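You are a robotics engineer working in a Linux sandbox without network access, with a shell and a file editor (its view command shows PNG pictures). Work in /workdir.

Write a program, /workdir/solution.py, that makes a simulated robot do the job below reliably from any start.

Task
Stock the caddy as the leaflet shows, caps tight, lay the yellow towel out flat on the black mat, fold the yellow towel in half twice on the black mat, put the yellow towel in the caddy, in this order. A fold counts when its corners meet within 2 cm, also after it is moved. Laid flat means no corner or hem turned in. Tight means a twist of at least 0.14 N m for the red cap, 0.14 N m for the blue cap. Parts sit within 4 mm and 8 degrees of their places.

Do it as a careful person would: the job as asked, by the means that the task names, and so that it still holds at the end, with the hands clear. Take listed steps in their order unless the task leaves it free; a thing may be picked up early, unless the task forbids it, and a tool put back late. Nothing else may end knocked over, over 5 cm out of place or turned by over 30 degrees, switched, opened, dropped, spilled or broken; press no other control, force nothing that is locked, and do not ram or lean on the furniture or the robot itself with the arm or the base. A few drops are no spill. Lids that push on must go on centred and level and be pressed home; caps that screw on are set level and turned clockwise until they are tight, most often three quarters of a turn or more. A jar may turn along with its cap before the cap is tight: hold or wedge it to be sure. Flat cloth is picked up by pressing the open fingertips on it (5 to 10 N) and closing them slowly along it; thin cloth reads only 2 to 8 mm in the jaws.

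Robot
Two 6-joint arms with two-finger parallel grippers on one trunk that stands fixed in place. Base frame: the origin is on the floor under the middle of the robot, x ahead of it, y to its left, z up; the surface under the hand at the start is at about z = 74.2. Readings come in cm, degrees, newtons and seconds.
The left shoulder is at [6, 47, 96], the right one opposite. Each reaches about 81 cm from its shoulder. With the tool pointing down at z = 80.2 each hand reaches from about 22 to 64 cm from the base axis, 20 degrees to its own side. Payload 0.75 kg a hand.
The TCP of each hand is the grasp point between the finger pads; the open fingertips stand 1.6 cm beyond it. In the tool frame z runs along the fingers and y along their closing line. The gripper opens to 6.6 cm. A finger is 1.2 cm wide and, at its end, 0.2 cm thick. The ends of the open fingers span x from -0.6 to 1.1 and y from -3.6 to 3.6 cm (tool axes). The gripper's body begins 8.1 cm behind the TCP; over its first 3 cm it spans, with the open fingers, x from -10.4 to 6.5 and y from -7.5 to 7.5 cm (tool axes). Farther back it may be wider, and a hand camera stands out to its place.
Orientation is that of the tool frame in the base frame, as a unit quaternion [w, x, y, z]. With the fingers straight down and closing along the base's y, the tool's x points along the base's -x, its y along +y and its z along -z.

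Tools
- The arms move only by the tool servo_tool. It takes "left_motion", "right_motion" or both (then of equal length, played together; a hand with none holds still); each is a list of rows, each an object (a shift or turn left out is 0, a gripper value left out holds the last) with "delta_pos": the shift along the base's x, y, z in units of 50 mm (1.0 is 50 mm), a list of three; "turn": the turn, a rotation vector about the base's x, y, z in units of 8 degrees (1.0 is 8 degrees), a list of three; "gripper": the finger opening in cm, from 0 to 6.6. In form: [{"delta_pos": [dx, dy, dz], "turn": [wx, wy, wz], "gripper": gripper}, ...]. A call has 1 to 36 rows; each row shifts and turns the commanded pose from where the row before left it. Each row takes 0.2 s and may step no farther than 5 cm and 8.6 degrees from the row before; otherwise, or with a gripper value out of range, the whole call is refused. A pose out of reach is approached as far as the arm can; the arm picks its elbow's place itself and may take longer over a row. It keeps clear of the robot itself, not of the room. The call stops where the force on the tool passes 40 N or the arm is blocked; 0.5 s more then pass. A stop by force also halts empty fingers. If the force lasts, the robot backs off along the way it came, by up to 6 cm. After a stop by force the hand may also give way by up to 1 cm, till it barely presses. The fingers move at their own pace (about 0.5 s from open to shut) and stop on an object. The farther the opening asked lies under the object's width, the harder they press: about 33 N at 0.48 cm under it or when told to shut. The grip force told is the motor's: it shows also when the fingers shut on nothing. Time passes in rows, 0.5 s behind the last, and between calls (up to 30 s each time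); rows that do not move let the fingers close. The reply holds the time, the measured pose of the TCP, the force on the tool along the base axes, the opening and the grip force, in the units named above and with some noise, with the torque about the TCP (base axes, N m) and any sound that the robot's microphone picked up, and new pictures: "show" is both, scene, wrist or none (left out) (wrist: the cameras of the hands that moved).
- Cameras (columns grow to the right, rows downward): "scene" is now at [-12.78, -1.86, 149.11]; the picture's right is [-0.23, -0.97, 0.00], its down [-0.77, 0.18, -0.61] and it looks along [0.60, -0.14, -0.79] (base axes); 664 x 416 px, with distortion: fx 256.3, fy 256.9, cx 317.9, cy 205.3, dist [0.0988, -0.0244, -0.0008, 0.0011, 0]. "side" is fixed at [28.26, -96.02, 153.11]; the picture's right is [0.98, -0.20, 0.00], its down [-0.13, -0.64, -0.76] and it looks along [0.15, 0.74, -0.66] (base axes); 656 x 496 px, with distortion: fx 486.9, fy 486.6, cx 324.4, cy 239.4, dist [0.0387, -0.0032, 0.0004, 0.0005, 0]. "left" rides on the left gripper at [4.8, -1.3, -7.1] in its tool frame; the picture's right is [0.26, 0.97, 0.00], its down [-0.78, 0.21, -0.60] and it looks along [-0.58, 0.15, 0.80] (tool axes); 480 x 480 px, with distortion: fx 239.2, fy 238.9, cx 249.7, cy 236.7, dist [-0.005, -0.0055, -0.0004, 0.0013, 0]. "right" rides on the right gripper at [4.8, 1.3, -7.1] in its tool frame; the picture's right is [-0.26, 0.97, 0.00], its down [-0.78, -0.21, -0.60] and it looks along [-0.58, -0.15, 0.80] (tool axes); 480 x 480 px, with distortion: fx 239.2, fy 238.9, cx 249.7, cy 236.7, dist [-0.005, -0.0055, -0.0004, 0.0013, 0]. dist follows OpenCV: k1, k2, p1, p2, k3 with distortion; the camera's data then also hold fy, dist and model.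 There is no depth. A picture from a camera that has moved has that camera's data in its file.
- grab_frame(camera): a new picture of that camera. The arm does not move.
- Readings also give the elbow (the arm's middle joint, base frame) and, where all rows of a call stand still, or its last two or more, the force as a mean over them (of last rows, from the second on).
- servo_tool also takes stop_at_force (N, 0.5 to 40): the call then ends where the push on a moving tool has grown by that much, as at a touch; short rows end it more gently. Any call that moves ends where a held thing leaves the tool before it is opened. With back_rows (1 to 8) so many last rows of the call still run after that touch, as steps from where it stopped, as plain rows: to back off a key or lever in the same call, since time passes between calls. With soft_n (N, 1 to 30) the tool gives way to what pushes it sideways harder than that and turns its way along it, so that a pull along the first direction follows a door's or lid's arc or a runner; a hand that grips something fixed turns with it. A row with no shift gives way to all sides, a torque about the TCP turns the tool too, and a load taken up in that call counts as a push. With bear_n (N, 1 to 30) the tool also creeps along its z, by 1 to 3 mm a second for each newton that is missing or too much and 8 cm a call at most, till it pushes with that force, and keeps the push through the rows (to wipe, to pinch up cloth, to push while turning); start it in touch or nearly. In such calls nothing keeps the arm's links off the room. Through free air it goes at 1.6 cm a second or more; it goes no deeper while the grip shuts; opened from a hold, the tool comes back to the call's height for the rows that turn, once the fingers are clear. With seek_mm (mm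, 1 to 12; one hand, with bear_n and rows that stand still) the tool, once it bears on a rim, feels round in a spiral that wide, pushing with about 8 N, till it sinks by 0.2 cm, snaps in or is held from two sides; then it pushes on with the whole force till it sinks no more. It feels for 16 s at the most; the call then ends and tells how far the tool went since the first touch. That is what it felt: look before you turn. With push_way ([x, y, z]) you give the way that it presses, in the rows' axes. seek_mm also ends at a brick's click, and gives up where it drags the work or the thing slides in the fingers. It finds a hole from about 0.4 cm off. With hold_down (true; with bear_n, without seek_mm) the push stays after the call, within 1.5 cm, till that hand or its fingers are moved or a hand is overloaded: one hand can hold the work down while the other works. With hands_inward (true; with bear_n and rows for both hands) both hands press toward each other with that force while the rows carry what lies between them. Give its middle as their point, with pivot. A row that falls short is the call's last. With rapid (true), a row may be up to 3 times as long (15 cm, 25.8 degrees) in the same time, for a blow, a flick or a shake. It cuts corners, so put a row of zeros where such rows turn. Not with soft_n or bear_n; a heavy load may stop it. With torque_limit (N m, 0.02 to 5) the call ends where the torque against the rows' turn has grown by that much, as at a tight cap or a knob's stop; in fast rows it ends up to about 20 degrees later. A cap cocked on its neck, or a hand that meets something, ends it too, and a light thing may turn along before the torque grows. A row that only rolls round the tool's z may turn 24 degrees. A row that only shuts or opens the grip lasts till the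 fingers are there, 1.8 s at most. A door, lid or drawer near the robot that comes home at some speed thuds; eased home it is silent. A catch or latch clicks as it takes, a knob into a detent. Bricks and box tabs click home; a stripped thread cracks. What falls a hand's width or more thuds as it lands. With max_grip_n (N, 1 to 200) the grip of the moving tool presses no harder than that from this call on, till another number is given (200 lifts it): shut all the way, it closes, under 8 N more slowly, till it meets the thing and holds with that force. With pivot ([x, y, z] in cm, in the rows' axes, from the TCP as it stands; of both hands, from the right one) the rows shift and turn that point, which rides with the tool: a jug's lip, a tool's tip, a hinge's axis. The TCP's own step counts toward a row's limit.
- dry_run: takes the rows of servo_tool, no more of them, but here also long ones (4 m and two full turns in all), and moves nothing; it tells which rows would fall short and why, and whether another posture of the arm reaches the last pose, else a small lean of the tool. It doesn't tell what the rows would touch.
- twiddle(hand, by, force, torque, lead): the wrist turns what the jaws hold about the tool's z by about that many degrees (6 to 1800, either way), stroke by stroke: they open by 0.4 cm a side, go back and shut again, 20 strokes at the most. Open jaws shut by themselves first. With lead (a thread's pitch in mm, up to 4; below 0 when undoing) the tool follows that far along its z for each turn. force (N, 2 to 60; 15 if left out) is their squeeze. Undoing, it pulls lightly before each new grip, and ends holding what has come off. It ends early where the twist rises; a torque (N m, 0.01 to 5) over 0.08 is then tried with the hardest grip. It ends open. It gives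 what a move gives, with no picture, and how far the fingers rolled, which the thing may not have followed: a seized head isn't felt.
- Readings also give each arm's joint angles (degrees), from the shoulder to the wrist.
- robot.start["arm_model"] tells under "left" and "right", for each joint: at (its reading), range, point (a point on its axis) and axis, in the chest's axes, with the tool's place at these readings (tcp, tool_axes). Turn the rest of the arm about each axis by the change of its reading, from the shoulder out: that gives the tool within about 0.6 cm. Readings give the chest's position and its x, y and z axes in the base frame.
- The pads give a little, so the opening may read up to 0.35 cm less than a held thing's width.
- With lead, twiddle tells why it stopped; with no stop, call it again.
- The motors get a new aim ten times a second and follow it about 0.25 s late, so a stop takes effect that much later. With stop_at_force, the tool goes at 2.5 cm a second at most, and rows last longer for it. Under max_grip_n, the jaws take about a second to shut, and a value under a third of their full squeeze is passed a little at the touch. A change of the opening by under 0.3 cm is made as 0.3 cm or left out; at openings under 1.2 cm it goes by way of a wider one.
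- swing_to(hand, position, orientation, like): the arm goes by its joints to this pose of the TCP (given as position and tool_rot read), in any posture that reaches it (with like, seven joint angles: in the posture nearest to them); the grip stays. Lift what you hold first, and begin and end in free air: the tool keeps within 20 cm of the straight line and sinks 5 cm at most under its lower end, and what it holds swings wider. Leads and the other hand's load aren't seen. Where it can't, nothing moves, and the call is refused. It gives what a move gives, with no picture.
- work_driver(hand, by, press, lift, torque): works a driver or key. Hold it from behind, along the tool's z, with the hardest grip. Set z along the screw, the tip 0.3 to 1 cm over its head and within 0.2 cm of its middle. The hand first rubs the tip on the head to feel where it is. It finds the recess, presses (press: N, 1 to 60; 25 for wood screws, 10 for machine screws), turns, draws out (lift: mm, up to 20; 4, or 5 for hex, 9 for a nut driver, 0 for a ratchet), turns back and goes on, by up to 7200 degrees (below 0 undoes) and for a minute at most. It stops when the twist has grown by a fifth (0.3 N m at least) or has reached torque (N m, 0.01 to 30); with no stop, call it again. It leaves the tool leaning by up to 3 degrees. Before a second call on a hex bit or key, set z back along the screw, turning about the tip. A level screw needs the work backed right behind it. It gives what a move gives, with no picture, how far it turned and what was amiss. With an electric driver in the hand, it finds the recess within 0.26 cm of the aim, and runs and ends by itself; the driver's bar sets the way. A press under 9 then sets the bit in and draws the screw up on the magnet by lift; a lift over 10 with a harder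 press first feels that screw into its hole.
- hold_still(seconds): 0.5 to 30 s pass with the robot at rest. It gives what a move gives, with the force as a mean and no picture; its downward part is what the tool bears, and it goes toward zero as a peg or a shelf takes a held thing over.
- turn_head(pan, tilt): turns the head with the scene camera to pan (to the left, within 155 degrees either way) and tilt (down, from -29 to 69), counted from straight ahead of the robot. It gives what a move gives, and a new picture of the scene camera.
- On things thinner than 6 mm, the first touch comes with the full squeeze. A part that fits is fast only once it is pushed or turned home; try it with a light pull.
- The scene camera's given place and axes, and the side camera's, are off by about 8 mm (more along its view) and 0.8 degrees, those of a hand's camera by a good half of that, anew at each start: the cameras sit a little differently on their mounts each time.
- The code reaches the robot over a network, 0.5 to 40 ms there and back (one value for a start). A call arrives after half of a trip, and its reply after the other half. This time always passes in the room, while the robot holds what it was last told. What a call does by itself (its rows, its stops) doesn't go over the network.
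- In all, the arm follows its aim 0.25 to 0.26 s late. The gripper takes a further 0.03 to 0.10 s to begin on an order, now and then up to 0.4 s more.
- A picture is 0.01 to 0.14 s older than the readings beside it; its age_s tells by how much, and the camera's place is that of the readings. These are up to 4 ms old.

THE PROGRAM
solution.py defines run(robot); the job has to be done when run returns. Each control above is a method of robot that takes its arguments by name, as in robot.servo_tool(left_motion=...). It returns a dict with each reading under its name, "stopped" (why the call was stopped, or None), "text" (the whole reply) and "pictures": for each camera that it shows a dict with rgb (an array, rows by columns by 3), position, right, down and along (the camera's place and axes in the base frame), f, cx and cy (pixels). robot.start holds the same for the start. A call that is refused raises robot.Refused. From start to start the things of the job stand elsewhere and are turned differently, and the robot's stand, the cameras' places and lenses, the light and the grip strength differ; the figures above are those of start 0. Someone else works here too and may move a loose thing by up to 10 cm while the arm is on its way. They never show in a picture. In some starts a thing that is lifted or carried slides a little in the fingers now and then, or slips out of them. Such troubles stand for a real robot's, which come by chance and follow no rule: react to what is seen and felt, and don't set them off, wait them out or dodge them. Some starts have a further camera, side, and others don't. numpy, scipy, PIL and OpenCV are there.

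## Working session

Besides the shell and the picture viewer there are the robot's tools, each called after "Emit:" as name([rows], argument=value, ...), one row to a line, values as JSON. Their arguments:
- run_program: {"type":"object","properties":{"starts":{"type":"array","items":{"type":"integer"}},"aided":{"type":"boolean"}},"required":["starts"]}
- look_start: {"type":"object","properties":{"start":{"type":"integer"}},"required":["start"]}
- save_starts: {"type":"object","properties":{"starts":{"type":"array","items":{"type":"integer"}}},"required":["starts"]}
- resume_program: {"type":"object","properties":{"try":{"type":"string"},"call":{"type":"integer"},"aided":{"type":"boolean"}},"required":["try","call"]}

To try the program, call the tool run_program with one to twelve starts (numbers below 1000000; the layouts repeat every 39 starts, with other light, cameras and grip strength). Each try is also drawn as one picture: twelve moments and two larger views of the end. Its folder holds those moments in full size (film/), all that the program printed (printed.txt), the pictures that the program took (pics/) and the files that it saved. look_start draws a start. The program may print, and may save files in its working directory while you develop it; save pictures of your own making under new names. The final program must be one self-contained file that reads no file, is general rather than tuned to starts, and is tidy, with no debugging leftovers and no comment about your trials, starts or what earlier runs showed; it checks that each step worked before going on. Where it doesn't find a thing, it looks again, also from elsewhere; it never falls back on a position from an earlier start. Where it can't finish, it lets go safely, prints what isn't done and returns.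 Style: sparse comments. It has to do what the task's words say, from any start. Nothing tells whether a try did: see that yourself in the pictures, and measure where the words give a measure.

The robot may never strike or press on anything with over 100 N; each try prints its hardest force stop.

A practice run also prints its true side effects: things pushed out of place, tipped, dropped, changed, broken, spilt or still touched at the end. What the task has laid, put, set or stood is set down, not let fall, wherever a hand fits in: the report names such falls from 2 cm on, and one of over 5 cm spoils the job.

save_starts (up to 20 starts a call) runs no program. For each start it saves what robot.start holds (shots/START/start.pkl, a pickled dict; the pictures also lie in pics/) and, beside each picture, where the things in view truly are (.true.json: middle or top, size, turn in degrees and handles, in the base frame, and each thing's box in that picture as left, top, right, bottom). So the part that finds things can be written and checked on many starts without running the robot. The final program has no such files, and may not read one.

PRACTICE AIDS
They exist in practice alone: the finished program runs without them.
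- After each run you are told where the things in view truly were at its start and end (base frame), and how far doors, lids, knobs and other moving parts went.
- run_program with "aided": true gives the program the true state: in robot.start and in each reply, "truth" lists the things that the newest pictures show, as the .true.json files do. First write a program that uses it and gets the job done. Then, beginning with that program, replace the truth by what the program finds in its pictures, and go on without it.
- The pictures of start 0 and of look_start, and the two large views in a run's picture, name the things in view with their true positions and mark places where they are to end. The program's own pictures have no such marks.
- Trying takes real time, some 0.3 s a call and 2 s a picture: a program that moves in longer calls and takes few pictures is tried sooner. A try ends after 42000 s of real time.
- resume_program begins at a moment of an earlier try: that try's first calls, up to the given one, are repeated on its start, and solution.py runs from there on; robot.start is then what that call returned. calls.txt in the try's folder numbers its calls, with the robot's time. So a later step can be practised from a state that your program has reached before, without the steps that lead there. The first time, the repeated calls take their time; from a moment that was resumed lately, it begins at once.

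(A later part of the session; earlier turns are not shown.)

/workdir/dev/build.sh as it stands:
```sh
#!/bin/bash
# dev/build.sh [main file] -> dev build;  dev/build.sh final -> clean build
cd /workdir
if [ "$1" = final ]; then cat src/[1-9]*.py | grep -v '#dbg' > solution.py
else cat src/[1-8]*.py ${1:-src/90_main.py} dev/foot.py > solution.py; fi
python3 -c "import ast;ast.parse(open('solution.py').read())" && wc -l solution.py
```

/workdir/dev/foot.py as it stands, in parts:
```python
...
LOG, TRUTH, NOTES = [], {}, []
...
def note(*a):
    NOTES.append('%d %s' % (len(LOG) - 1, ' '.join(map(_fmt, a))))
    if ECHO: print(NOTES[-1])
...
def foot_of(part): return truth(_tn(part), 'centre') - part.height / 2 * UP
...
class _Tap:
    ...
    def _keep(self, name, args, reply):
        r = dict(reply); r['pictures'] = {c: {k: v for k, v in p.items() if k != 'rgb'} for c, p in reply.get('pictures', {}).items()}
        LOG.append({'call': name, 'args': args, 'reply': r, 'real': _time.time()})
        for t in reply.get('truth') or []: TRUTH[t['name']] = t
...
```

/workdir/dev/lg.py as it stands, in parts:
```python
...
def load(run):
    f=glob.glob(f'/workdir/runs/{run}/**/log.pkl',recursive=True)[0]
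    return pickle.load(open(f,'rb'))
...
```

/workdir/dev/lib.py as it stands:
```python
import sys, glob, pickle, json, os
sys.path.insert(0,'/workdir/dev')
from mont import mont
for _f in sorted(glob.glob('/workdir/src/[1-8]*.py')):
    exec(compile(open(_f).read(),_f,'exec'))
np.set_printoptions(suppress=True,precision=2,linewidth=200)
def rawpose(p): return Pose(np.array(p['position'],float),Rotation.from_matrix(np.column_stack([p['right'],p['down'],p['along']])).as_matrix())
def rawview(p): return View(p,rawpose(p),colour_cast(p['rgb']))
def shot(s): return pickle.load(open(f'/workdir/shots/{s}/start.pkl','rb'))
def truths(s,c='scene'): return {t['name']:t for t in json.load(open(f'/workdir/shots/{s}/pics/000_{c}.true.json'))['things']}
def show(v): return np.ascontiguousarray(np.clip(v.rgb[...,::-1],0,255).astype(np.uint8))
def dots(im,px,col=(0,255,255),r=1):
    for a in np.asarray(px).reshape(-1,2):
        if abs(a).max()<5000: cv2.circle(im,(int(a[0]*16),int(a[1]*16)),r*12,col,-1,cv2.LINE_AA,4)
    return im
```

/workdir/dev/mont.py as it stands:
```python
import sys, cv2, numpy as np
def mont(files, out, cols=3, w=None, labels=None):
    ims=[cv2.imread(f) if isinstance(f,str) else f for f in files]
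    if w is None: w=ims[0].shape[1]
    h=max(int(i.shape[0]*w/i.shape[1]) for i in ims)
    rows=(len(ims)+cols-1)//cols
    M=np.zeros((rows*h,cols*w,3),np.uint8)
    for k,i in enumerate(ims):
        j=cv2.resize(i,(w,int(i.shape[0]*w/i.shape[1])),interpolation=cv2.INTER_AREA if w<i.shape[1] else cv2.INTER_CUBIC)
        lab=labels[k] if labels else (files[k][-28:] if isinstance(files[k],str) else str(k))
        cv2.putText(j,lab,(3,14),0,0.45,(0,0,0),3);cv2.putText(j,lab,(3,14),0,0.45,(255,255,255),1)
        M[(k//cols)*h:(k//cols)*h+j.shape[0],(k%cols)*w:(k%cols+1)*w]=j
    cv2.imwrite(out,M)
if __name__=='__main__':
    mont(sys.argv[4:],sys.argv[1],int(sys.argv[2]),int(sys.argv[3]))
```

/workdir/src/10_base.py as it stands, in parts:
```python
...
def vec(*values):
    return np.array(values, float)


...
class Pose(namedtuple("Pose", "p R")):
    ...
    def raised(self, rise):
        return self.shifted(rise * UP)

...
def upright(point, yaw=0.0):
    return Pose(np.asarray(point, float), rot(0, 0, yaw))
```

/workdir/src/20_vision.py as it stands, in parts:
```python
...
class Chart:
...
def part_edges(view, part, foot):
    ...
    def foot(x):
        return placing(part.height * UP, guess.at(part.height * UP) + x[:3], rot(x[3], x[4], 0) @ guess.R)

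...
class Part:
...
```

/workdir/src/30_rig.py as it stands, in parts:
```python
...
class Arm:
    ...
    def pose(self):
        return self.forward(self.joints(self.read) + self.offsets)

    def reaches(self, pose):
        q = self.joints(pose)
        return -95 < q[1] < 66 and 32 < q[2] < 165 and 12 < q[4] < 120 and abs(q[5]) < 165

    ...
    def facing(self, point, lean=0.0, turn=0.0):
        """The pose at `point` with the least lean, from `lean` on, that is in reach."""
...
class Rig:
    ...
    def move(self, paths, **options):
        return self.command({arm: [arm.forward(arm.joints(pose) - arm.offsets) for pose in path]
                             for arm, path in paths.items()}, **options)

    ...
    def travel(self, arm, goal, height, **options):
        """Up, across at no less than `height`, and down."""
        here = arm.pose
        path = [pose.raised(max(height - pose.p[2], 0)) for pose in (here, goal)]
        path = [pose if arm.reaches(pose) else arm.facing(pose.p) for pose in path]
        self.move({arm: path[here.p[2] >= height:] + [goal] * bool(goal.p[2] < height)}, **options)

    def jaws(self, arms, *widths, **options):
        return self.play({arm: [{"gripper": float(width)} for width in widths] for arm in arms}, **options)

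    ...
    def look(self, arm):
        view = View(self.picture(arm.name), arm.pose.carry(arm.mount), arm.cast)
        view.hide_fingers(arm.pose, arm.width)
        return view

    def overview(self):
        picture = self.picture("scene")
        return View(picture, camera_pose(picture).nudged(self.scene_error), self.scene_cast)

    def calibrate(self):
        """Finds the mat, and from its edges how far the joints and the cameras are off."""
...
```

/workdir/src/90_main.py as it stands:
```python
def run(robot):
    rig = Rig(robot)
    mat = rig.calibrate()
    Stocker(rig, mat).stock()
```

Emit:
run_program(starts=[0,10,19,33], aided=true)

```text
start 0: the program ran to its end; ended at 4 s after 2 calls; force stops 0; side effects: none; picture: runs/006_start0/film.png
truly, at the start (base frame, cm): red sample bottle middle [42.7, 34.9, 78.3], turned 135.0 degrees; blue sample bottle middle [41.1, 21.8, 78.3], turned -28.0 degrees; red cap middle [26.6, 22.5, 74.8], turned 170.0 degrees; blue cap middle [32.8, 34.2, 74.8], turned -126.0 degrees; yellow towel middle [53.1, 29.8, 76.1], its own corners [[47.7, 30.5, 74.1], [47.2, 19.0, 74.1], [52.9, 20.0, 75.8], [55.8, 44.0, 74.1]], 20% lying open; black mat top [44.5, -8.0, 74.2], turned -90.0 degrees; caddy top [38.0, -44.5, 74.4], turned -90.0 degrees
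truly, at the end (base frame, cm): red sample bottle middle [42.7, 34.9, 78.3], turned 135.0 degrees; blue sample bottle middle [41.1, 21.8, 78.3], turned -28.0 degrees; red cap middle [26.6, 22.5, 74.8], turned 170.0 degrees; blue cap middle [32.8, 34.2, 74.8], turned -126.0 degrees; yellow towel middle [53.1, 29.8, 76.1], its own corners [[47.7, 30.5, 74.1], [47.2, 19.0, 74.1], [52.9, 20.0, 75.8], [55.8, 44.0, 74.1]], 20% lying open; black mat top [44.5, -8.0, 74.2], turned -90.0 degrees; caddy top [38.0, -44.5, 74.4], turned -90.0 degrees; caddy middle [41.5, -44.5, 75.8], turned -90.0 degrees
)
    ~~~~~~~~~~~^^^^^^^^^^^^^^^^^^^^^^^^^^^^^^^^^^^^^^^^^^^^^^^^^
  File "solution.py", line 511, in travel
    self.move({arm: path[here.p[2] >= height:] + [goal] * bool(goal.p[2] < height)}, **options)
                    ~~~~^^^^^^^^^^^^^^^^^^^^^^
TypeError: slice indices must be integers or None or have an __index__ method

start 10: the program ran to its end; ended at 5 s after 2 calls; force stops 0; side effects: none; picture: runs/006_start10/film.png
truly, at the start (base frame, cm): red sample bottle middle [35.8, 30.6, 78.3], turned -122.0 degrees; blue sample bottle middle [26.2, 40.3, 78.3], turned 93.0 degrees; red cap middle [39.5, 40.9, 74.8], turned 38.0 degrees; blue cap middle [34.9, 22.8, 74.8], turned 152.0 degrees; yellow towel middle [56.1, 29.8, 76.0], its own corners [[50.7, 27.7, 74.1], [54.9, 18.0, 74.1], [56.7, 20.4, 75.0], [50.5, 41.0, 74.1]], 20% lying open; black mat top [44.5, -8.0, 74.2], turned -90.0 degrees; caddy top [38.0, -44.5, 74.4], turned -90.0 degrees
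truly, at the end (base frame, cm): red sample bottle middle [35.8, 30.6, 78.3], turned -122.0 degrees; blue sample bottle middle [26.2, 40.3, 78.3], turned 93.0 degrees; red cap middle [39.5, 40.9, 74.8], turned 38.0 degrees; blue cap middle [34.9, 22.8, 74.8], turned 152.0 degrees; yellow towel middle [56.1, 29.8, 76.0], its own corners [[50.7, 27.7, 74.1], [54.9, 18.0, 74.1], [56.7, 20.4, 75.0], [50.5, 41.0, 74.1]], 20% lying open; black mat top [44.5, -8.0, 74.2], turned -90.0 degrees; caddy top [38.0, -44.5, 74.4], turned -90.0 degrees; caddy middle [41.5, -44.5, 75.8], turned -90.0 degrees
)
    ~~~~~~~~~~~^^^^^^^^^^^^^^^^^^^^^^^^^^^^^^^^^^^^^^^^^^^^^^^^^
  File "solution.py", line 511, in travel
    self.move({arm: path[here.p[2] >= height:] + [goal] * bool(goal.p[2] < height)}, **options)
                    ~~~~^^^^^^^^^^^^^^^^^^^^^^
TypeError: slice indices must be integers or None or have an __index__ method

start 19: the program ran to its end; ended at 5 s after 2 calls; force stops 0; side effects: none; picture: runs/006_start19/film.png
truly, at the start (base frame, cm): red sample bottle middle [40.4, 22.6, 78.3], turned -1.0 degrees; blue sample bottle middle [37.0, 34.1, 78.3], turned 146.0 degrees; red cap middle [24.9, 33.3, 74.8], turned 168.0 degrees; blue cap middle [30.3, 23.2, 74.8], turned -50.0 degrees; yellow towel middle [52.6, 34.2, 76.0], its own corners [[47.0, 33.3, 74.1], [49.7, 22.0, 74.1], [55.6, 25.4, 78.7], [53.3, 48.5, 74.1]], 21% lying open; black mat top [44.5, -8.0, 74.2], turned -90.0 degrees; caddy top [38.0, -44.5, 74.4], turned -90.0 degrees
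truly, at the end (base frame, cm): red sample bottle middle [40.4, 22.6, 78.3], turned -1.0 degrees; blue sample bottle middle [37.0, 34.1, 78.3], turned 146.0 degrees; red cap middle [24.9, 33.3, 74.8], turned 168.0 degrees; blue cap middle [30.3, 23.2, 74.8], turned -50.0 degrees; yellow towel middle [52.6, 34.2, 76.0], its own corners [[47.0, 33.3, 74.1], [49.7, 22.0, 74.1], [55.6, 25.4, 78.7], [53.3, 48.5, 74.1]], 21% lying open; black mat top [44.5, -8.0, 74.2], turned -90.0 degrees; caddy top [38.0, -44.5, 74.4], turned -90.0 degrees; caddy middle [41.5, -44.5, 75.8], turned -90.0 degrees
)
    ~~~~~~~~~~~^^^^^^^^^^^^^^^^^^^^^^^^^^^^^^^^^^^^^^^^^^^^^^^^^
  File "solution.py", line 511, in travel
    self.move({arm: path[here.p[2] >= height:] + [goal] * bool(goal.p[2] < height)}, **options)
                    ~~~~^^^^^^^^^^^^^^^^^^^^^^
TypeError: slice indices must be integers or None or have an __index__ method

start 33: the program ran to its end; ended at 5 s after 2 calls; force stops 0; side effects: none; picture: runs/006_start33/film.png
truly, at the start (base frame, cm): red sample bottle middle [29.7, 25.3, 78.3], turned -95.0 degrees; blue sample bottle middle [40.7, 27.7, 78.3], turned 120.0 degrees; red cap middle [43.3, 37.9, 74.8], turned 9.0 degrees; blue cap middle [35.8, 18.7, 74.8], turned -176.0 degrees; yellow towel middle [58.1, 27.6, 76.2], its own corners [[51.8, 27.0, 74.1], [54.5, 16.0, 74.1], [56.6, 20.5, 77.0], [59.1, 39.6, 74.1]], 20% lying open; black mat top [44.5, -8.0, 74.2], turned -90.0 degrees; caddy top [38.0, -44.5, 74.4], turned -90.0 degrees
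truly, at the end (base frame, cm): red sample bottle middle [29.7, 25.3, 78.3], turned -95.0 degrees; blue sample bottle middle [40.7, 27.7, 78.3], turned 120.0 degrees; red cap middle [43.3, 37.9, 74.8], turned 9.0 degrees; blue cap middle [35.8, 18.7, 74.8], turned -176.0 degrees; yellow towel middle [58.1, 27.6, 76.2], its own corners [[51.8, 27.0, 74.1], [54.5, 16.0, 74.1], [56.6, 20.5, 77.0], [59.1, 39.6, 74.1]], 20% lying open; black mat top [44.5, -8.0, 74.2], turned -90.0 degrees; caddy top [38.0, -44.5, 74.4], turned -90.0 degrees; caddy middle [41.5, -44.5, 75.8], turned -90.0 degrees
)
    ~~~~~~~~~~~^^^^^^^^^^^^^^^^^^^^^^^^^^^^^^^^^^^^^^^^^^^^^^^^^
  File "solution.py", line 511, in travel
    self.move({arm: path[here.p[2] >= height:] + [goal] * bool(goal.p[2] < height)}, **options)
                    ~~~~^^^^^^^^^^^^^^^^^^^^^^
TypeError: slice indices must be integers or None or have an __index__ method
```

```bash
cd /workdir; python3 - <<'EOF'
s=open('src/30_rig.py').read()
a=s.index("        here = arm.pose\n"); b=s.index("    def jaws(")
s=s[:a]+'''        low = [pose.p[2] < height for pose in (arm.pose, goal)]
        path = [pose.raised(max(height - pose.p[2], 0)) for pose in (arm.pose, goal)]
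        path = [pose if arm.reaches(pose) else arm.facing(pose.p) for pose in path]
        self.move({arm: path[0 if low[0] else 1:] + ([goal] if low[1] else [])}, **options)

'''+s[b:]
open('src/30_rig.py','w').write(s)
EOF
dev/build.sh
```

```text
813 solution.py
```

Emit:
run_program(starts=[10,33], aided=true)

```text
start 10: the program ran to its end; ended at 51 s after 41 calls; force stops 0; side effects: none; picture: runs/007_start10/film.png
truly, at the start (base frame, cm): red sample bottle middle [35.8, 30.6, 78.3], turned -122.0 degrees; blue sample bottle middle [26.2, 40.3, 78.3], turned 93.0 degrees; red cap middle [39.5, 40.9, 74.8], turned 38.0 degrees; blue cap middle [34.9, 22.8, 74.8], turned 152.0 degrees; yellow towel middle [56.1, 29.8, 76.0], its own corners [[50.7, 27.7, 74.1], [54.9, 18.0, 74.1], [56.7, 20.4, 75.0], [50.5, 41.0, 74.1]], 20% lying open; black mat top [44.5, -8.0, 74.2], turned -90.0 degrees; caddy top [38.0, -44.5, 74.4], turned -90.0 degrees
truly, at the end (base frame, cm): red sample bottle middle [28.5, -0.1, 78.5], turned -160.0 degrees; blue sample bottle middle [26.2, 40.3, 78.3], turned 93.0 degrees; red cap middle [39.5, 40.9, 74.8], turned 38.0 degrees; blue cap middle [34.9, 22.8, 74.8], turned 152.0 degrees; yellow towel middle [56.1, 29.8, 76.0], its own corners [[50.7, 27.7, 74.1], [54.9, 18.0, 74.1], [56.7, 20.4, 75.0], [50.5, 41.0, 74.1]], 20% lying open; black mat top [44.5, -8.0, 74.2], turned -90.0 degrees; caddy top [38.0, -44.5, 74.4], turned -90.0 degrees
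tion.py", line 706, in fetch
    return self.pick(arm, part)
           ~~~~~~~~~^^^^^^^^^^^
  File "solution.py", line 648, in pick
    foot = self.find_below(arm, part)
  File "solution.py", line 626, in find_below
    raise Failure(f"the {part.name} is not where it was")
<run_path>.Failure: the red bottle is not where it was

start 33: the program ran to its end; ended at 431 s after 240 calls; force stops 0; side effects: none; picture: runs/007_start33/film.png
truly, at the start (base frame, cm): red sample bottle middle [29.7, 25.3, 78.3], turned -95.0 degrees; blue sample bottle middle [40.7, 27.7, 78.3], turned 120.0 degrees; red cap middle [43.3, 37.9, 74.8], turned 9.0 degrees; blue cap middle [35.8, 18.7, 74.8], turned -176.0 degrees; yellow towel middle [58.1, 27.6, 76.2], its own corners [[51.8, 27.0, 74.1], [54.5, 16.0, 74.1], [56.6, 20.5, 77.0], [59.1, 39.6, 74.1]], 20% lying open; black mat top [44.5, -8.0, 74.2], turned -90.0 degrees; caddy top [38.0, -44.5, 74.4], turned -90.0 degrees
truly, at the end (base frame, cm): red sample bottle middle [54.6, -38.9, 79.8], turned -145.0 degrees; blue sample bottle middle [52.7, -50.2, 78.7], turned -134.0 degrees; red cap middle [50.9, -23.8, 75.0], turned -165.0 degrees; blue cap middle [52.7, -50.2, 83.0], turned 113.0 degrees; yellow towel middle [58.1, 27.6, 76.2], its own corners [[51.8, 27.0, 74.1], [54.5, 16.0, 74.1], [56.6, 20.5, 77.0], [59.1, 39.6, 74.1]], 20% lying open; black mat top [44.5, -8.0, 74.2], turned -90.0 degrees; caddy top [38.1, -44.6, 74.4], turned -90.0 degrees; caddy middle [41.6, -44.6, 75.8], turned -90.0 degrees
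```

```bash
cd /workdir; cut -c1-330 runs/007_start10/notes.txt
```

```text
9 mount left [4.69 -0.96 -7.43]
16 mount right [4.34 0.95 -6.88]
16 cal [1.57 -0.74 -0.47 0.38 0.04 1.00 -0.28 -0.93 -0.35 -0.82 0.21 -0.27 1.62 -1.99 -1.18 -0.38 0.06 -0.39 0.11 -0.63 -0.43] 1.01 [0.57 -0.24 0.00]
17 survey red bottle [1.40 0.60 0.00] 0.94
17 survey blue bottle [1.80 0.90 0.00] 0.85
17 survey red cap [0.90 -0.10 0.00] 0.98
17 survey blue cap [1.10 0.00 0.00] 0.99
19 below left red bottle coarse [-0.39 0.13 0.08] 0.59 err [0.79 -0.03 -0.08] 0.85
22 below left red bottle coarse [-0.51 0.02 0.07] 0.85 err [0.81 -0.05 -0.07] 0.91
27 grasp [-0.17 0.20 -0.26]
30 hand left red bottle 4.66 [-0.04 0.02 5.87] [0.03 1.15] 0.81 err [0.79 -0.07 -0.12]
32 hand left red bottle 4.66 [-0.04 0.01 5.85] [-0.74 0.02] 0.99 err [0.65 -0.22 -0.05]
36 put [0.11 -0.13 0.17]
41 EXC Traceback (most recent call last):   File "solution.py", line 808, in run     _run(_Tap(robot))     ~~~~^^^^^^^^^^^^^   File "solution.py", line 772, in run     Stocker(rig, mat).stock()     ~~~~~~~~~~~~~~~~~~~~~~~^^   File "solution.py", line 764, in stock     held = self.fetch(part)   File "solution.py", line 706, in fe
```

```bash
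cd /workdir; cut -c1-420 runs/007_start33/notes.txt; cat > dev/tm.py <<'EOF'
import pickle,sys
L=pickle.load(open(f'/workdir/runs/{sys.argv[1]}/log.pkl','rb'))
import collections
T=collections.defaultdict(lambda:[0,0,0]); c=0
for a,b in zip(L,L[1:]):
    k=b['call']+' '+','.join(sorted(k for k in b['args'] if 'motion' not in k and k not in('camera',)))
    n=b['reply'].get('clock',c); T[k][0]+=1; T[k][1]+=n-c; T[k][2]+=b['real']-a['real']; c=n
for k,v in T.items(): print(k,v[0],'sim %.0f real %.0f'%(v[1],v[2]))
EOF
python3 dev/tm.py 007_start33
```

```text
9 mount left [4.41 -1.18 -7.62]
16 mount right [4.57 1.33 -7.37]
16 cal [-2.35 1.20 0.80 -0.93 0.05 1.39 0.02 0.98 1.21 0.69 -0.04 -0.13 -0.58 0.97 0.63 0.28 -0.10 0.00 -0.07 -1.14 0.35] 1.00 [0.15 0.20 0.00]
17 survey red bottle [-0.10 0.30 0.00] 0.96
17 survey blue bottle [-0.30 0.30 0.00] 0.97
17 survey red cap [-0.90 -0.30 0.00] 0.95
17 survey blue cap [-0.60 0.10 0.00] 0.93
19 below left red bottle coarse [-0.29 0.24 -0.09] 0.52 err [-0.06 0.06 0.09] 0.71
22 below left red bottle coarse [-0.27 0.32 -0.06] 0.83 err [-0.03 -0.01 0.06] 0.76
27 grasp [-0.14 0.04 -0.10]
30 hand left red bottle 4.67 [0.03 -0.04 6.00] [0.39 1.90] 1.00 err [-0.06 -0.13 -0.05]
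32 hand left red bottle 4.67 [0.03 -0.05 5.99] [-0.74 0.52] 1.02 err [0.06 -0.13 0.13]
38 put [0.07 -0.33 0.32]
43 below right red bottle coarse [-0.16 -0.40 -0.15] 0.58 err [0.23 0.12 -0.05] 0.87
46 below right red bottle coarse [-0.28 -0.30 -0.20] 0.79 err [0.26 0.16 -0.00] 0.85
47 grasp [0.10 0.08 -0.03]
50 hand right red bottle 4.69 [0.12 -0.17 5.73] [-2.38 1.57] 0.82 err [0.22 -0.03 0.04]
52 hand right red bottle 4.69 [-0.75 -0.52 5.44] [2.44 -5.73] 0.49 err [1.45 0.03 0.24]
52 well [0.43 0.21 0.10] 0.92
58 hand right red bottle 4.69 [-1.67 -0.62 5.77] [1.99 -3.18] 0.39 err [1.88 0.11 -0.22]
58 well [0.52 0.19 0.23] 0.46 off [0.69 0.13 0.01] true [-0.67 0.21 0.45]
63 hand right red bottle 4.69 [-1.77 -0.43 5.86] [1.31 0.57] 0.36 err [1.57 0.32 -0.38]
63 well [0.30 0.33 0.26] 0.32 off [0.30 0.10 0.31] true [-0.97 0.11 0.95]
64 sink None 0.89 [0.76 0.12 -0.89] None 
65 sink 4 1.51 [1.21 0.06 -1.51] None clock: 88.4 left_position: [22.26, 53.64, 106.27] left_tool_rot: [0.011, -0.127, 0.992, 0.009] left_ft_force: [0.8, -0.7, -0.1] left_mean force: [-0.2
66 home [1.71 0.11 -1.71]
69 seated [2.04 -0.26 -1.65] 0.30 true [2.03 -0.19 -2.05] 70.0
72 below left blue bottle coarse [-0.43 -0.09 -0.02] 0.53 err [-0.12 0.14 0.02] 0.76
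76 below left blue bottle coarse [-0.52 0.03 -0.04] 0.79 err [-0.09 0.10 0.04] 0.79
78 grasp [0.06 -0.02 0.03]
81 hand left blue bottle 4.69 [0.16 -0.00 6.10] [0.79 2.12] 0.82 err [-0.08 0.18 -0.08]
83 hand left blue bottle 4.69 [0.18 -0.00 6.07] [-0.42 -0.19] 1.01 err [0.07 -0.11 0.14]
85 put [-0.02 -0.42 0.10]
90 below right blue bottle coarse [-0.29 -0.22 -0.18] 0.69 err [0.22 0.15 -0.02] 0.87
94 below right blue bottle coarse [-0.26 -0.18 -0.22] 0.83 err [0.23 0.08 0.02] 0.82
99 grasp [-0.03 -0.08 -0.35]
102 hand right blue bottle 4.67 [0.03 -0.01 5.67] [-1.94 1.31] 0.97 err [0.18 0.00 0.01]
104 hand right blue bottle 4.67 [-0.33 -0.21 5.82] [-1.24 -0.43] 0.60 err [0.77 -0.08 -0.15]
104 well [0.47 0.24 0.10] 0.98
110 hand right blue bottle 4.67 [0.01 0.02 5.69] [0.86 1.40] 0.66 err [0.52 0.31 -0.01]
110 well [0.48 0.25 0.11] 1.16 off [-0.03 0.25 1.13] true [-0.07 0.19 1.25]
115 hand right blue bottle 4.67 [0.00 0.01 5.68] [-0.34 0.14] 0.74 err [0.52 0.16 0.03]
115 well [0.49 0.24 0.12] 1.00 off [-0.24 0.12 0.46] true [-0.27 0.19 0.55]
116 sink None 0.53 [0.30 0.08 -0.53] None 
117 sink 4 3.41 [0.34 -0.04 -3.41] stopped in row 12 (right hand): it sank and bears again, or is held from two sides; the commanded pose is now the measured one clock: 146.7 left_position: [22.4, 53.69, 106.0] left_tool_rot: [0.002, -0.131, 0.991, 0.007] left_ft_force: [-0.6, -0.3, -0.5] left_mean force: [-0.7
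118 home [0.56 -0.09 -3.64]
121 seated [0.34 -0.08 -3.57] 0.67 true [0.23 -0.01 -3.25] 0.0
124 below left red cap coarse [-0.12 -0.26 0.19] 0.99 err [-0.03 0.21 -0.19] 0.98
127 below left red cap coarse [-0.32 0.03 0.10] 1.00 err [0.03 0.18 -0.10] 1.00
129 grasp [0.10 -0.01 0.03]
132 hand left red cap 4.09 [0.35 -0.00 1.93] [-1.35 3.68] 1.00 err [-0.00 0.23 -0.15]
134 hand left red cap 4.09 [0.37 -0.01 1.87] [0.74 0.94] 1.00 err [0.10 -0.13 0.13]
140 put [0.22 -0.21 0.86]
145 below right red cap coarse [-0.20 -0.26 -0.07] 1.00 err [0.21 0.15 -0.13] 1.00
150 below right red cap coarse [-0.24 -0.25 -0.18] 1.00 err [0.20 0.15 -0.02] 0.98
155 grasp [-0.09 -0.14 -0.15]
158 hand right red cap 4.05 [-0.04 -0.02 1.77] [-1.82 1.25] 1.00 err [0.30 0.17 0.00]
160 hand right red cap 4.05 [-0.08 -0.04 1.85] [0.07 -0.35] 1.05 err [0.45 0.18 -0.07]
160 mouth [0.36 0.03 -0.19] 0.29
170 hand right red cap 4.05 [-0.01 0.00 1.77] [0.77 -0.55] 0.72 err [0.43 0.18 -0.04]
170 over [-0.24 0.09 0.38] true [0.00 0.20 9.50]
172 hand right red cap 4.03 [-0.08 -0.02 1.83] [0.03 0.54] 0.72 err [0.54 0.26 -0.09]
172 on [0.08 0.07 -0.97] true [0.20 0.10 8.20] yaw cap -94.0 bottle -147.0 tilt 1.0
174 twiddle clock: 224.2   [-6.0, 48.1] fingers rolled: 150.0 strokes: 2 stopped: the grip shut on nothing the grip shut on nothing [-0.15 0.02 0.33] true [-3.60 15.10 -1.30] yaw cap -165.0 bottle -146.0 tilt 180.0
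176 twiddle clock: 226.2   [-6.0, 48.1] fingers rolled: 0.0 strokes: 0 stopped: the jaws are shut, and hold nothing the jaws are shut, and hold nothing [-0.16 0.02 0.31] true [-3.60 15.10 -1.30] yaw cap -165.0 bottle -146.0 tilt 180.0
182 below left blue cap coarse [-0.15 -0.09 0.12] 0.98 err [0.05 -0.06 -0.12] 0.98
186 below left blue cap coarse [-0.02 -0.24 0.06] 1.00 err [0.07 -0.07 -0.06] 0.98
191 grasp [-0.01 -0.12 -0.01]
194 hand left blue cap 4.07 [0.24 -0.01 1.88] [-0.66 3.32] 1.00 err [0.05 -0.03 -0.05]
196 hand left blue cap 4.07 [0.26 -0.02 1.83] [-0.18 0.32] 1.00 err [0.05 -0.09 0.18]
199 put [0.08 -0.01 0.25]
204 below right blue cap coarse [-0.17 -0.32 -0.08] 1.00 err [0.25 0.11 -0.12] 1.00
210 below right blue cap coarse [-0.24 -0.29 -0.17] 1.00 err [0.23 0.15 -0.03] 1.00
215 grasp [-0.06 -0.00 -0.17]
218 hand right blue cap 4.07 [0.12 -0.02 1.71] [-4.61 3.13] 1.02 err [0.17 0.15 -0.01]
220 hand right blue cap 4.07 [0.09 -0.05 1.80] [-0.28 0.37] 1.02 err [0.52 0.16 -0.10]
220 mouth [-0.20 0.04 0.22] 0.81
230 hand right blue cap 4.07 [0.07 -0.04 1.81] [-0.26 0.37] 1.00 err [0.56 0.14 -0.09]
230 over [-0.03 -0.06 0.29] true [-0.20 0.00 9.00]
232 hand right blue cap 4.07 [0.07 -0.04 1.82] [-0.28 0.47] 1.03 err [0.59 0.17 -0.12]
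232 on [0.09 -0.03 -0.83] true [0.00 0.00 7.90] yaw cap 96.0 bottle 18.0 tilt 1.0
234 twiddle clock: 358.4   [-6.0, 48.1] fingers rolled: 330.0 strokes: 6 None [0.60 0.01 0.06] true [0.00 0.00 7.80] yaw cap 127.0 bottle -120.0 tilt 0.0
236 twiddle clock: 423.8   [-6.0, 48.1] fingers rolled: 373.0 strokes: 7 None [0.22 0.14 -0.08] true [0.00 0.00 7.80] yaw cap 113.0 bottle -134.0 tilt 0.0
servo_tool  160 sim 219 real 631
turn_head pan,tilt 1 sim 1 real 4
grab_frame  55 sim 0 real 73
servo_tool max_grip_n 8 sim 11 real 37
servo_tool bear_n,push_way 10 sim 19 real 77
servo_tool bear_n,push_way,seek_mm 2 sim 21 real 83
twiddle by,force,hand,lead,torque 4 sim 159 real 560
```

View /workdir/runs/007_start33/film.png

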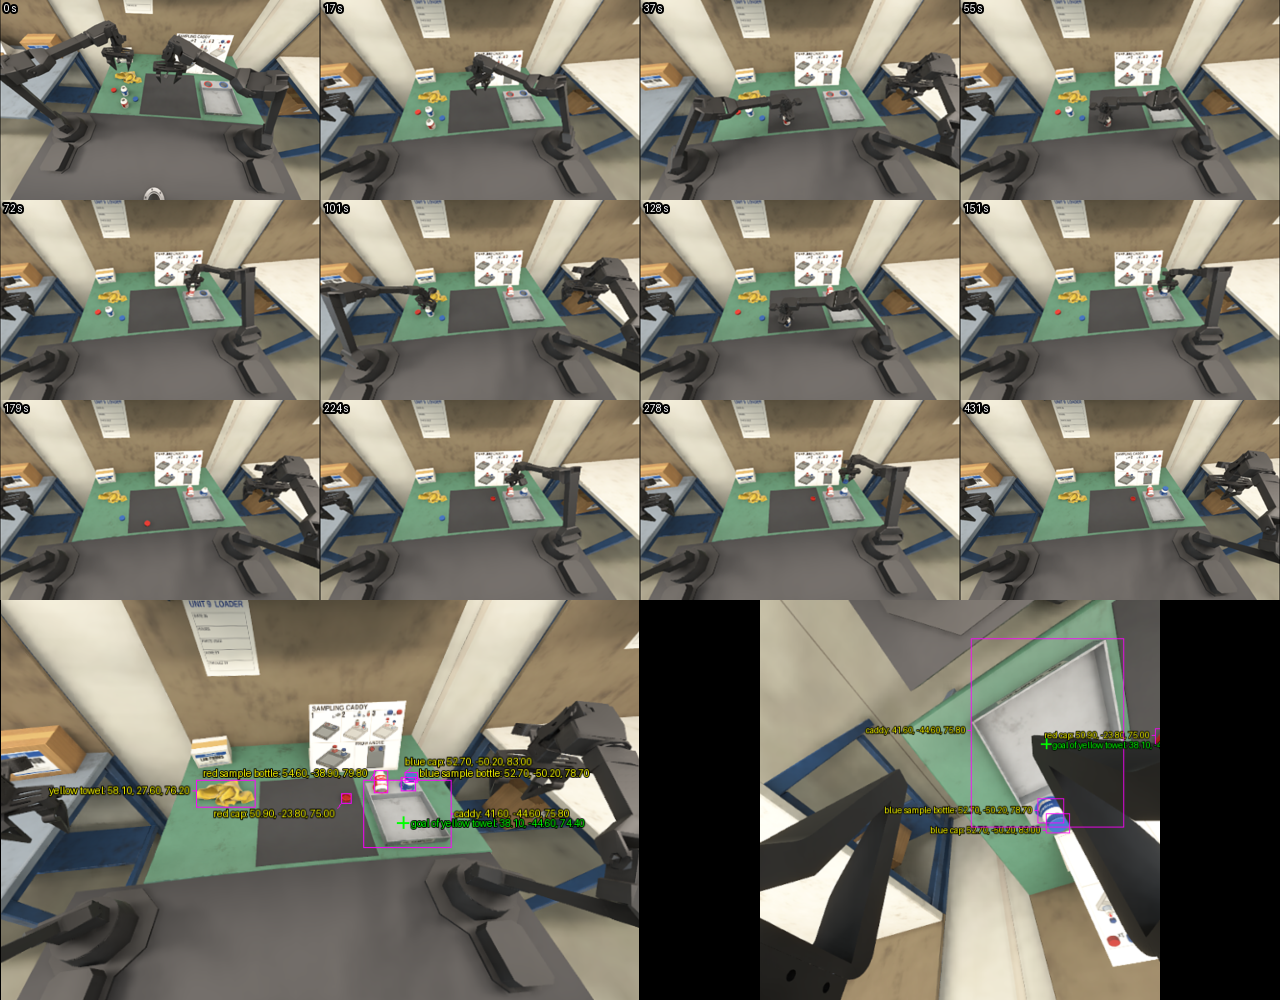

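```bash
cd /workdir; cat >> dev/lib.py <<'EOF'
_run_=None
def run(robot): pass
exec(compile(open('/workdir/dev/foot.py').read(),'foot','exec'))
ECHO=True
class Replay:
    Refused=RuntimeError
    def __init__(self,name,quiet=True):
        global ECHO
        self.dir=f'/workdir/runs/{name}'; self.log=pickle.load(open(self.dir+'/log.pkl','rb')); self.n=0
        self.start=self.reply(0); TRUTH.clear(); LOG.append({})
        self.rig=Rig(self); ECHO=not quiet
        f=self.dir+'/cal.pkl'
        if os.path.exists(f):
            d=pickle.load(open(f,'rb')); self.mat=Pose(*d['mat']); self.rig.scene_error,self.rig.scene_cast=d['scene']
            for a in self.rig.arms: a.offsets,m,a.cast=d[a.name]; a.mount=Pose(*m)
        else:
            self.mat=self.rig.calibrate(); d={'mat':tuple(self.mat),'scene':(self.rig.scene_error,self.rig.scene_cast)}
            for a in self.rig.arms: d[a.name]=(a.offsets,tuple(a.mount),a.cast)
            pickle.dump(d,open(f,'wb'))
        ECHO=True
    def reply(self,n):
        r=dict(self.log[n]['reply']); r['pictures']={c:{**p,'rgb':np.ascontiguousarray(cv2.imread(f'{self.dir}/pics/{n:03d}_{c}.png')[...,::-1])} for c,p in r['pictures'].items()}
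        for t in r.get('truth') or []: TRUTH[t['name']]=t
        return r
    def __getattr__(self,name):
        def call(**k):
            self.n+=1; LOG.append({}); return self.reply(self.n)
        return call
    def seek(self,n):
        """state just before call n"""
        k=n-1
        while 'left_position' not in self.log[k]['reply']: k-=1
        self.rig.note(self.log[k]['reply']); self.n=n-1
        for e in self.log[:n]:
            for t in e['reply'].get('truth') or []: TRUTH[t['name']]=t
    def view(self,n):
        self.seek(n); c=next(iter(self.log[n]['reply']['pictures']))
        return self.rig.overview() if c=='scene' else self.rig.look(getattr(self.rig,c))
    def grabs(self,cam=None): return [n for n,e in enumerate(self.log) if e['call']=='grab_frame' and cam in(None,e['args']['camera'])]
def draw(v,edges,col=(0,255,255),im=None):
    im=show(v) if im is None else im
    for e in edges: dots(im,e[2],col)
    return im
EOF
cat > dev/t5.py <<'EOF'
exec(open('/workdir/dev/lib.py').read())
R=Replay('007_start33'); ims=[];lab=[]
print(R.log[50]['reply'].keys())
for n,c,k in((43,'red','bottle'),(46,'red','bottle'),(50,'red','bottle'),(52,'red','bottle'),(104,'blue','bottle'),(115,'blue','bottle'),(121,'blue','bottle'),(220,'blue','cap')):
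    v=R.view(n); p=Part(c,k); im=draw(v,part_edges(v,p,upright(foot_of(p)+vec(.2 if n<51 else .5,.15,0))))
    im[(v.clear==0)&(cv2.erode(1-v.clear,np.ones((3,3)))==0)]=(255,0,255); ims.append(im); lab.append(str(n))
mont(ims,'v/a.png',4,480,lab)
EOF
python3 dev/t5.py
```

```text
[ WARN:0@0.469] global loadsave.cpp:275 findDecoder imread_('/workdir/runs/007_start33/pics/008_left.png'): can't open/read file: check file path/integrity
Traceback (most recent call last):
  File "/workdir/dev/t5.py", line 2, in <module>
    R=Replay('007_start33'); ims=[];lab=[]
  File "<string>", line 32, in __init__
  File "/workdir/src/30_rig.py", line 155, in calibrate
    shots = [shot for arm in self.arms for shot in self.shots_of_mat(arm, mat)]
                                                   ~~~~~~~~~~~~~~~~~^^^^^^^^^^
  File "/workdir/src/30_rig.py", line 177, in shots_of_mat
    taken.append((arm.read, self.picture(arm.name)))
                            ~~~~~~~~~~~~^^^^^^^^^^
  File "/workdir/src/30_rig.py", line 132, in picture
    return self.robot.grab_frame(camera=camera)["pictures"][camera]
           ~~~~~~~~~~~~~~~~~~~~~^^^^^^^^^^^^^^^
  File "<string>", line 42, in call
  File "<string>", line 37, in reply
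TypeError: 'NoneType' object is not subscriptable
```

View /workdir/v/a.png

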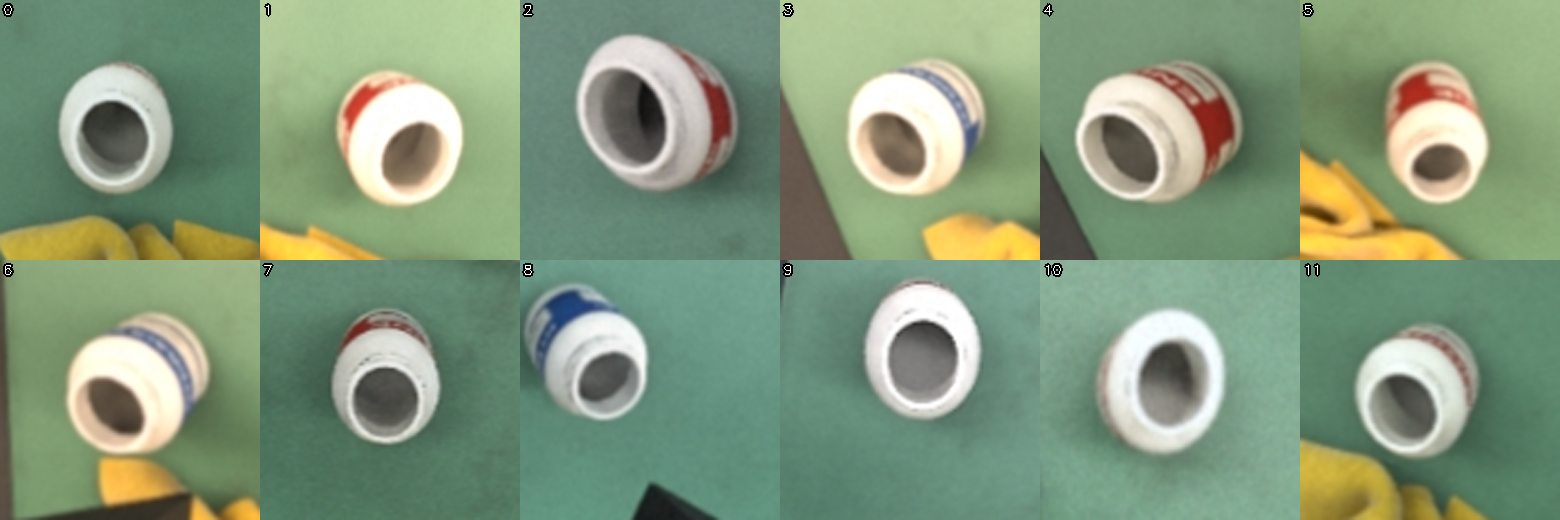

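```bash
cd /workdir; ls runs/007_start33/pics/*.png | xargs -n1 basename | tr '\n' ' '; echo; ls runs/007_start10/pics/*.png | xargs -n1 basename | tr '\n' ' '; ls -la runs/007_start33
```

```text
000_left.png 000_right.png 000_scene.png 000_side.png 002_scene.png 004_left.png 006_left.png 009_left.png 013_right.png 015_right.png 017_right.png 020_scene.png 022_left.png 025_left.png 034_left.png 037_left.png 050_right.png 053_right.png 058_right.png 061_right.png 067_right.png 073_right.png 081_right.png 085_left.png 089_left.png 095_left.png 098_left.png 107_right.png 111_right.png 120_right.png 122_right.png 129_right.png 134_right.png 142_right.png 145_left.png 148_left.png 154_left.png 156_left.png 169_right.png 174_right.png 183_right.png 185_right.png 196_right.png 198_right.png 201_right.png 203_right.png 206_right.png 210_left.png 214_left.png 222_left.png 224_left.png 234_right.png 240_right.png 248_right.png 251_right.png 261_right.png 263_right.png 266_right.png 269_right.png 272_right.png 
000_left.png 000_right.png 000_scene.png 000_side.png 002_scene.png 004_left.png 006_left.png 009_left.png 013_right.png 015_right.png 017_right.png 020_scene.png 022_left.png 025_left.png 034_left.png 037_left.png 048_right.png total 2220
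drwxr-xr-x  4 agent agent    4096 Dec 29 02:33 .
drwxr-xr-x 24 agent agent    4096 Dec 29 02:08 ..
-rw-r--r--  1 agent agent    5317 Jan  1  1970 calls.txt
drwxr-xr-x  2 agent agent    4096 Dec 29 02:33 film
-rw-r--r--  1 agent agent 1419644 Jan  1  1970 film.png
-rw-r--r--  1 agent agent  774299 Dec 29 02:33 log.pkl
-rw-r--r--  1 agent agent    6371 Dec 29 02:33 notes.txt
drwxr-xr-x  2 agent agent    4096 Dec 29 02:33 pics
-rw-r--r--  1 agent agent       0 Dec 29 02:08 printed.txt
-rw-r--r--  1 agent agent   37229 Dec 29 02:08 solution.py
```

```bash
cd /workdir; python3 - <<'EOF'
s=open('dev/lib.py').read()
s=s.replace("""        self.start=self.reply(0); TRUTH""","""        self.files={}
        for c in('left','right','scene','side'):
            ns=[n for n,e in enumerate(self.log) if c in e['reply']['pictures']]; fs=sorted(glob.glob(f'{self.dir}/pics/*_{c}.png'),key=lambda f:int(os.path.basename(f).split('_')[0]))
            assert len(ns)==len(fs),(c,len(ns),len(fs))
            for n,f in zip(ns,fs): self.files[n,c]=f
        self.start=self.reply(0); TRUTH""")
s=s.replace("cv2.imread(f'{self.dir}/pics/{n:03d}_{c}.png')","cv2.imread(self.files[n,c])")
open('dev/lib.py','w').write(s)
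EOF
python3 dev/t5.py
```

```text
dict_keys(['stopped', 'text', 'taken', 'truth', 'pictures'])
```

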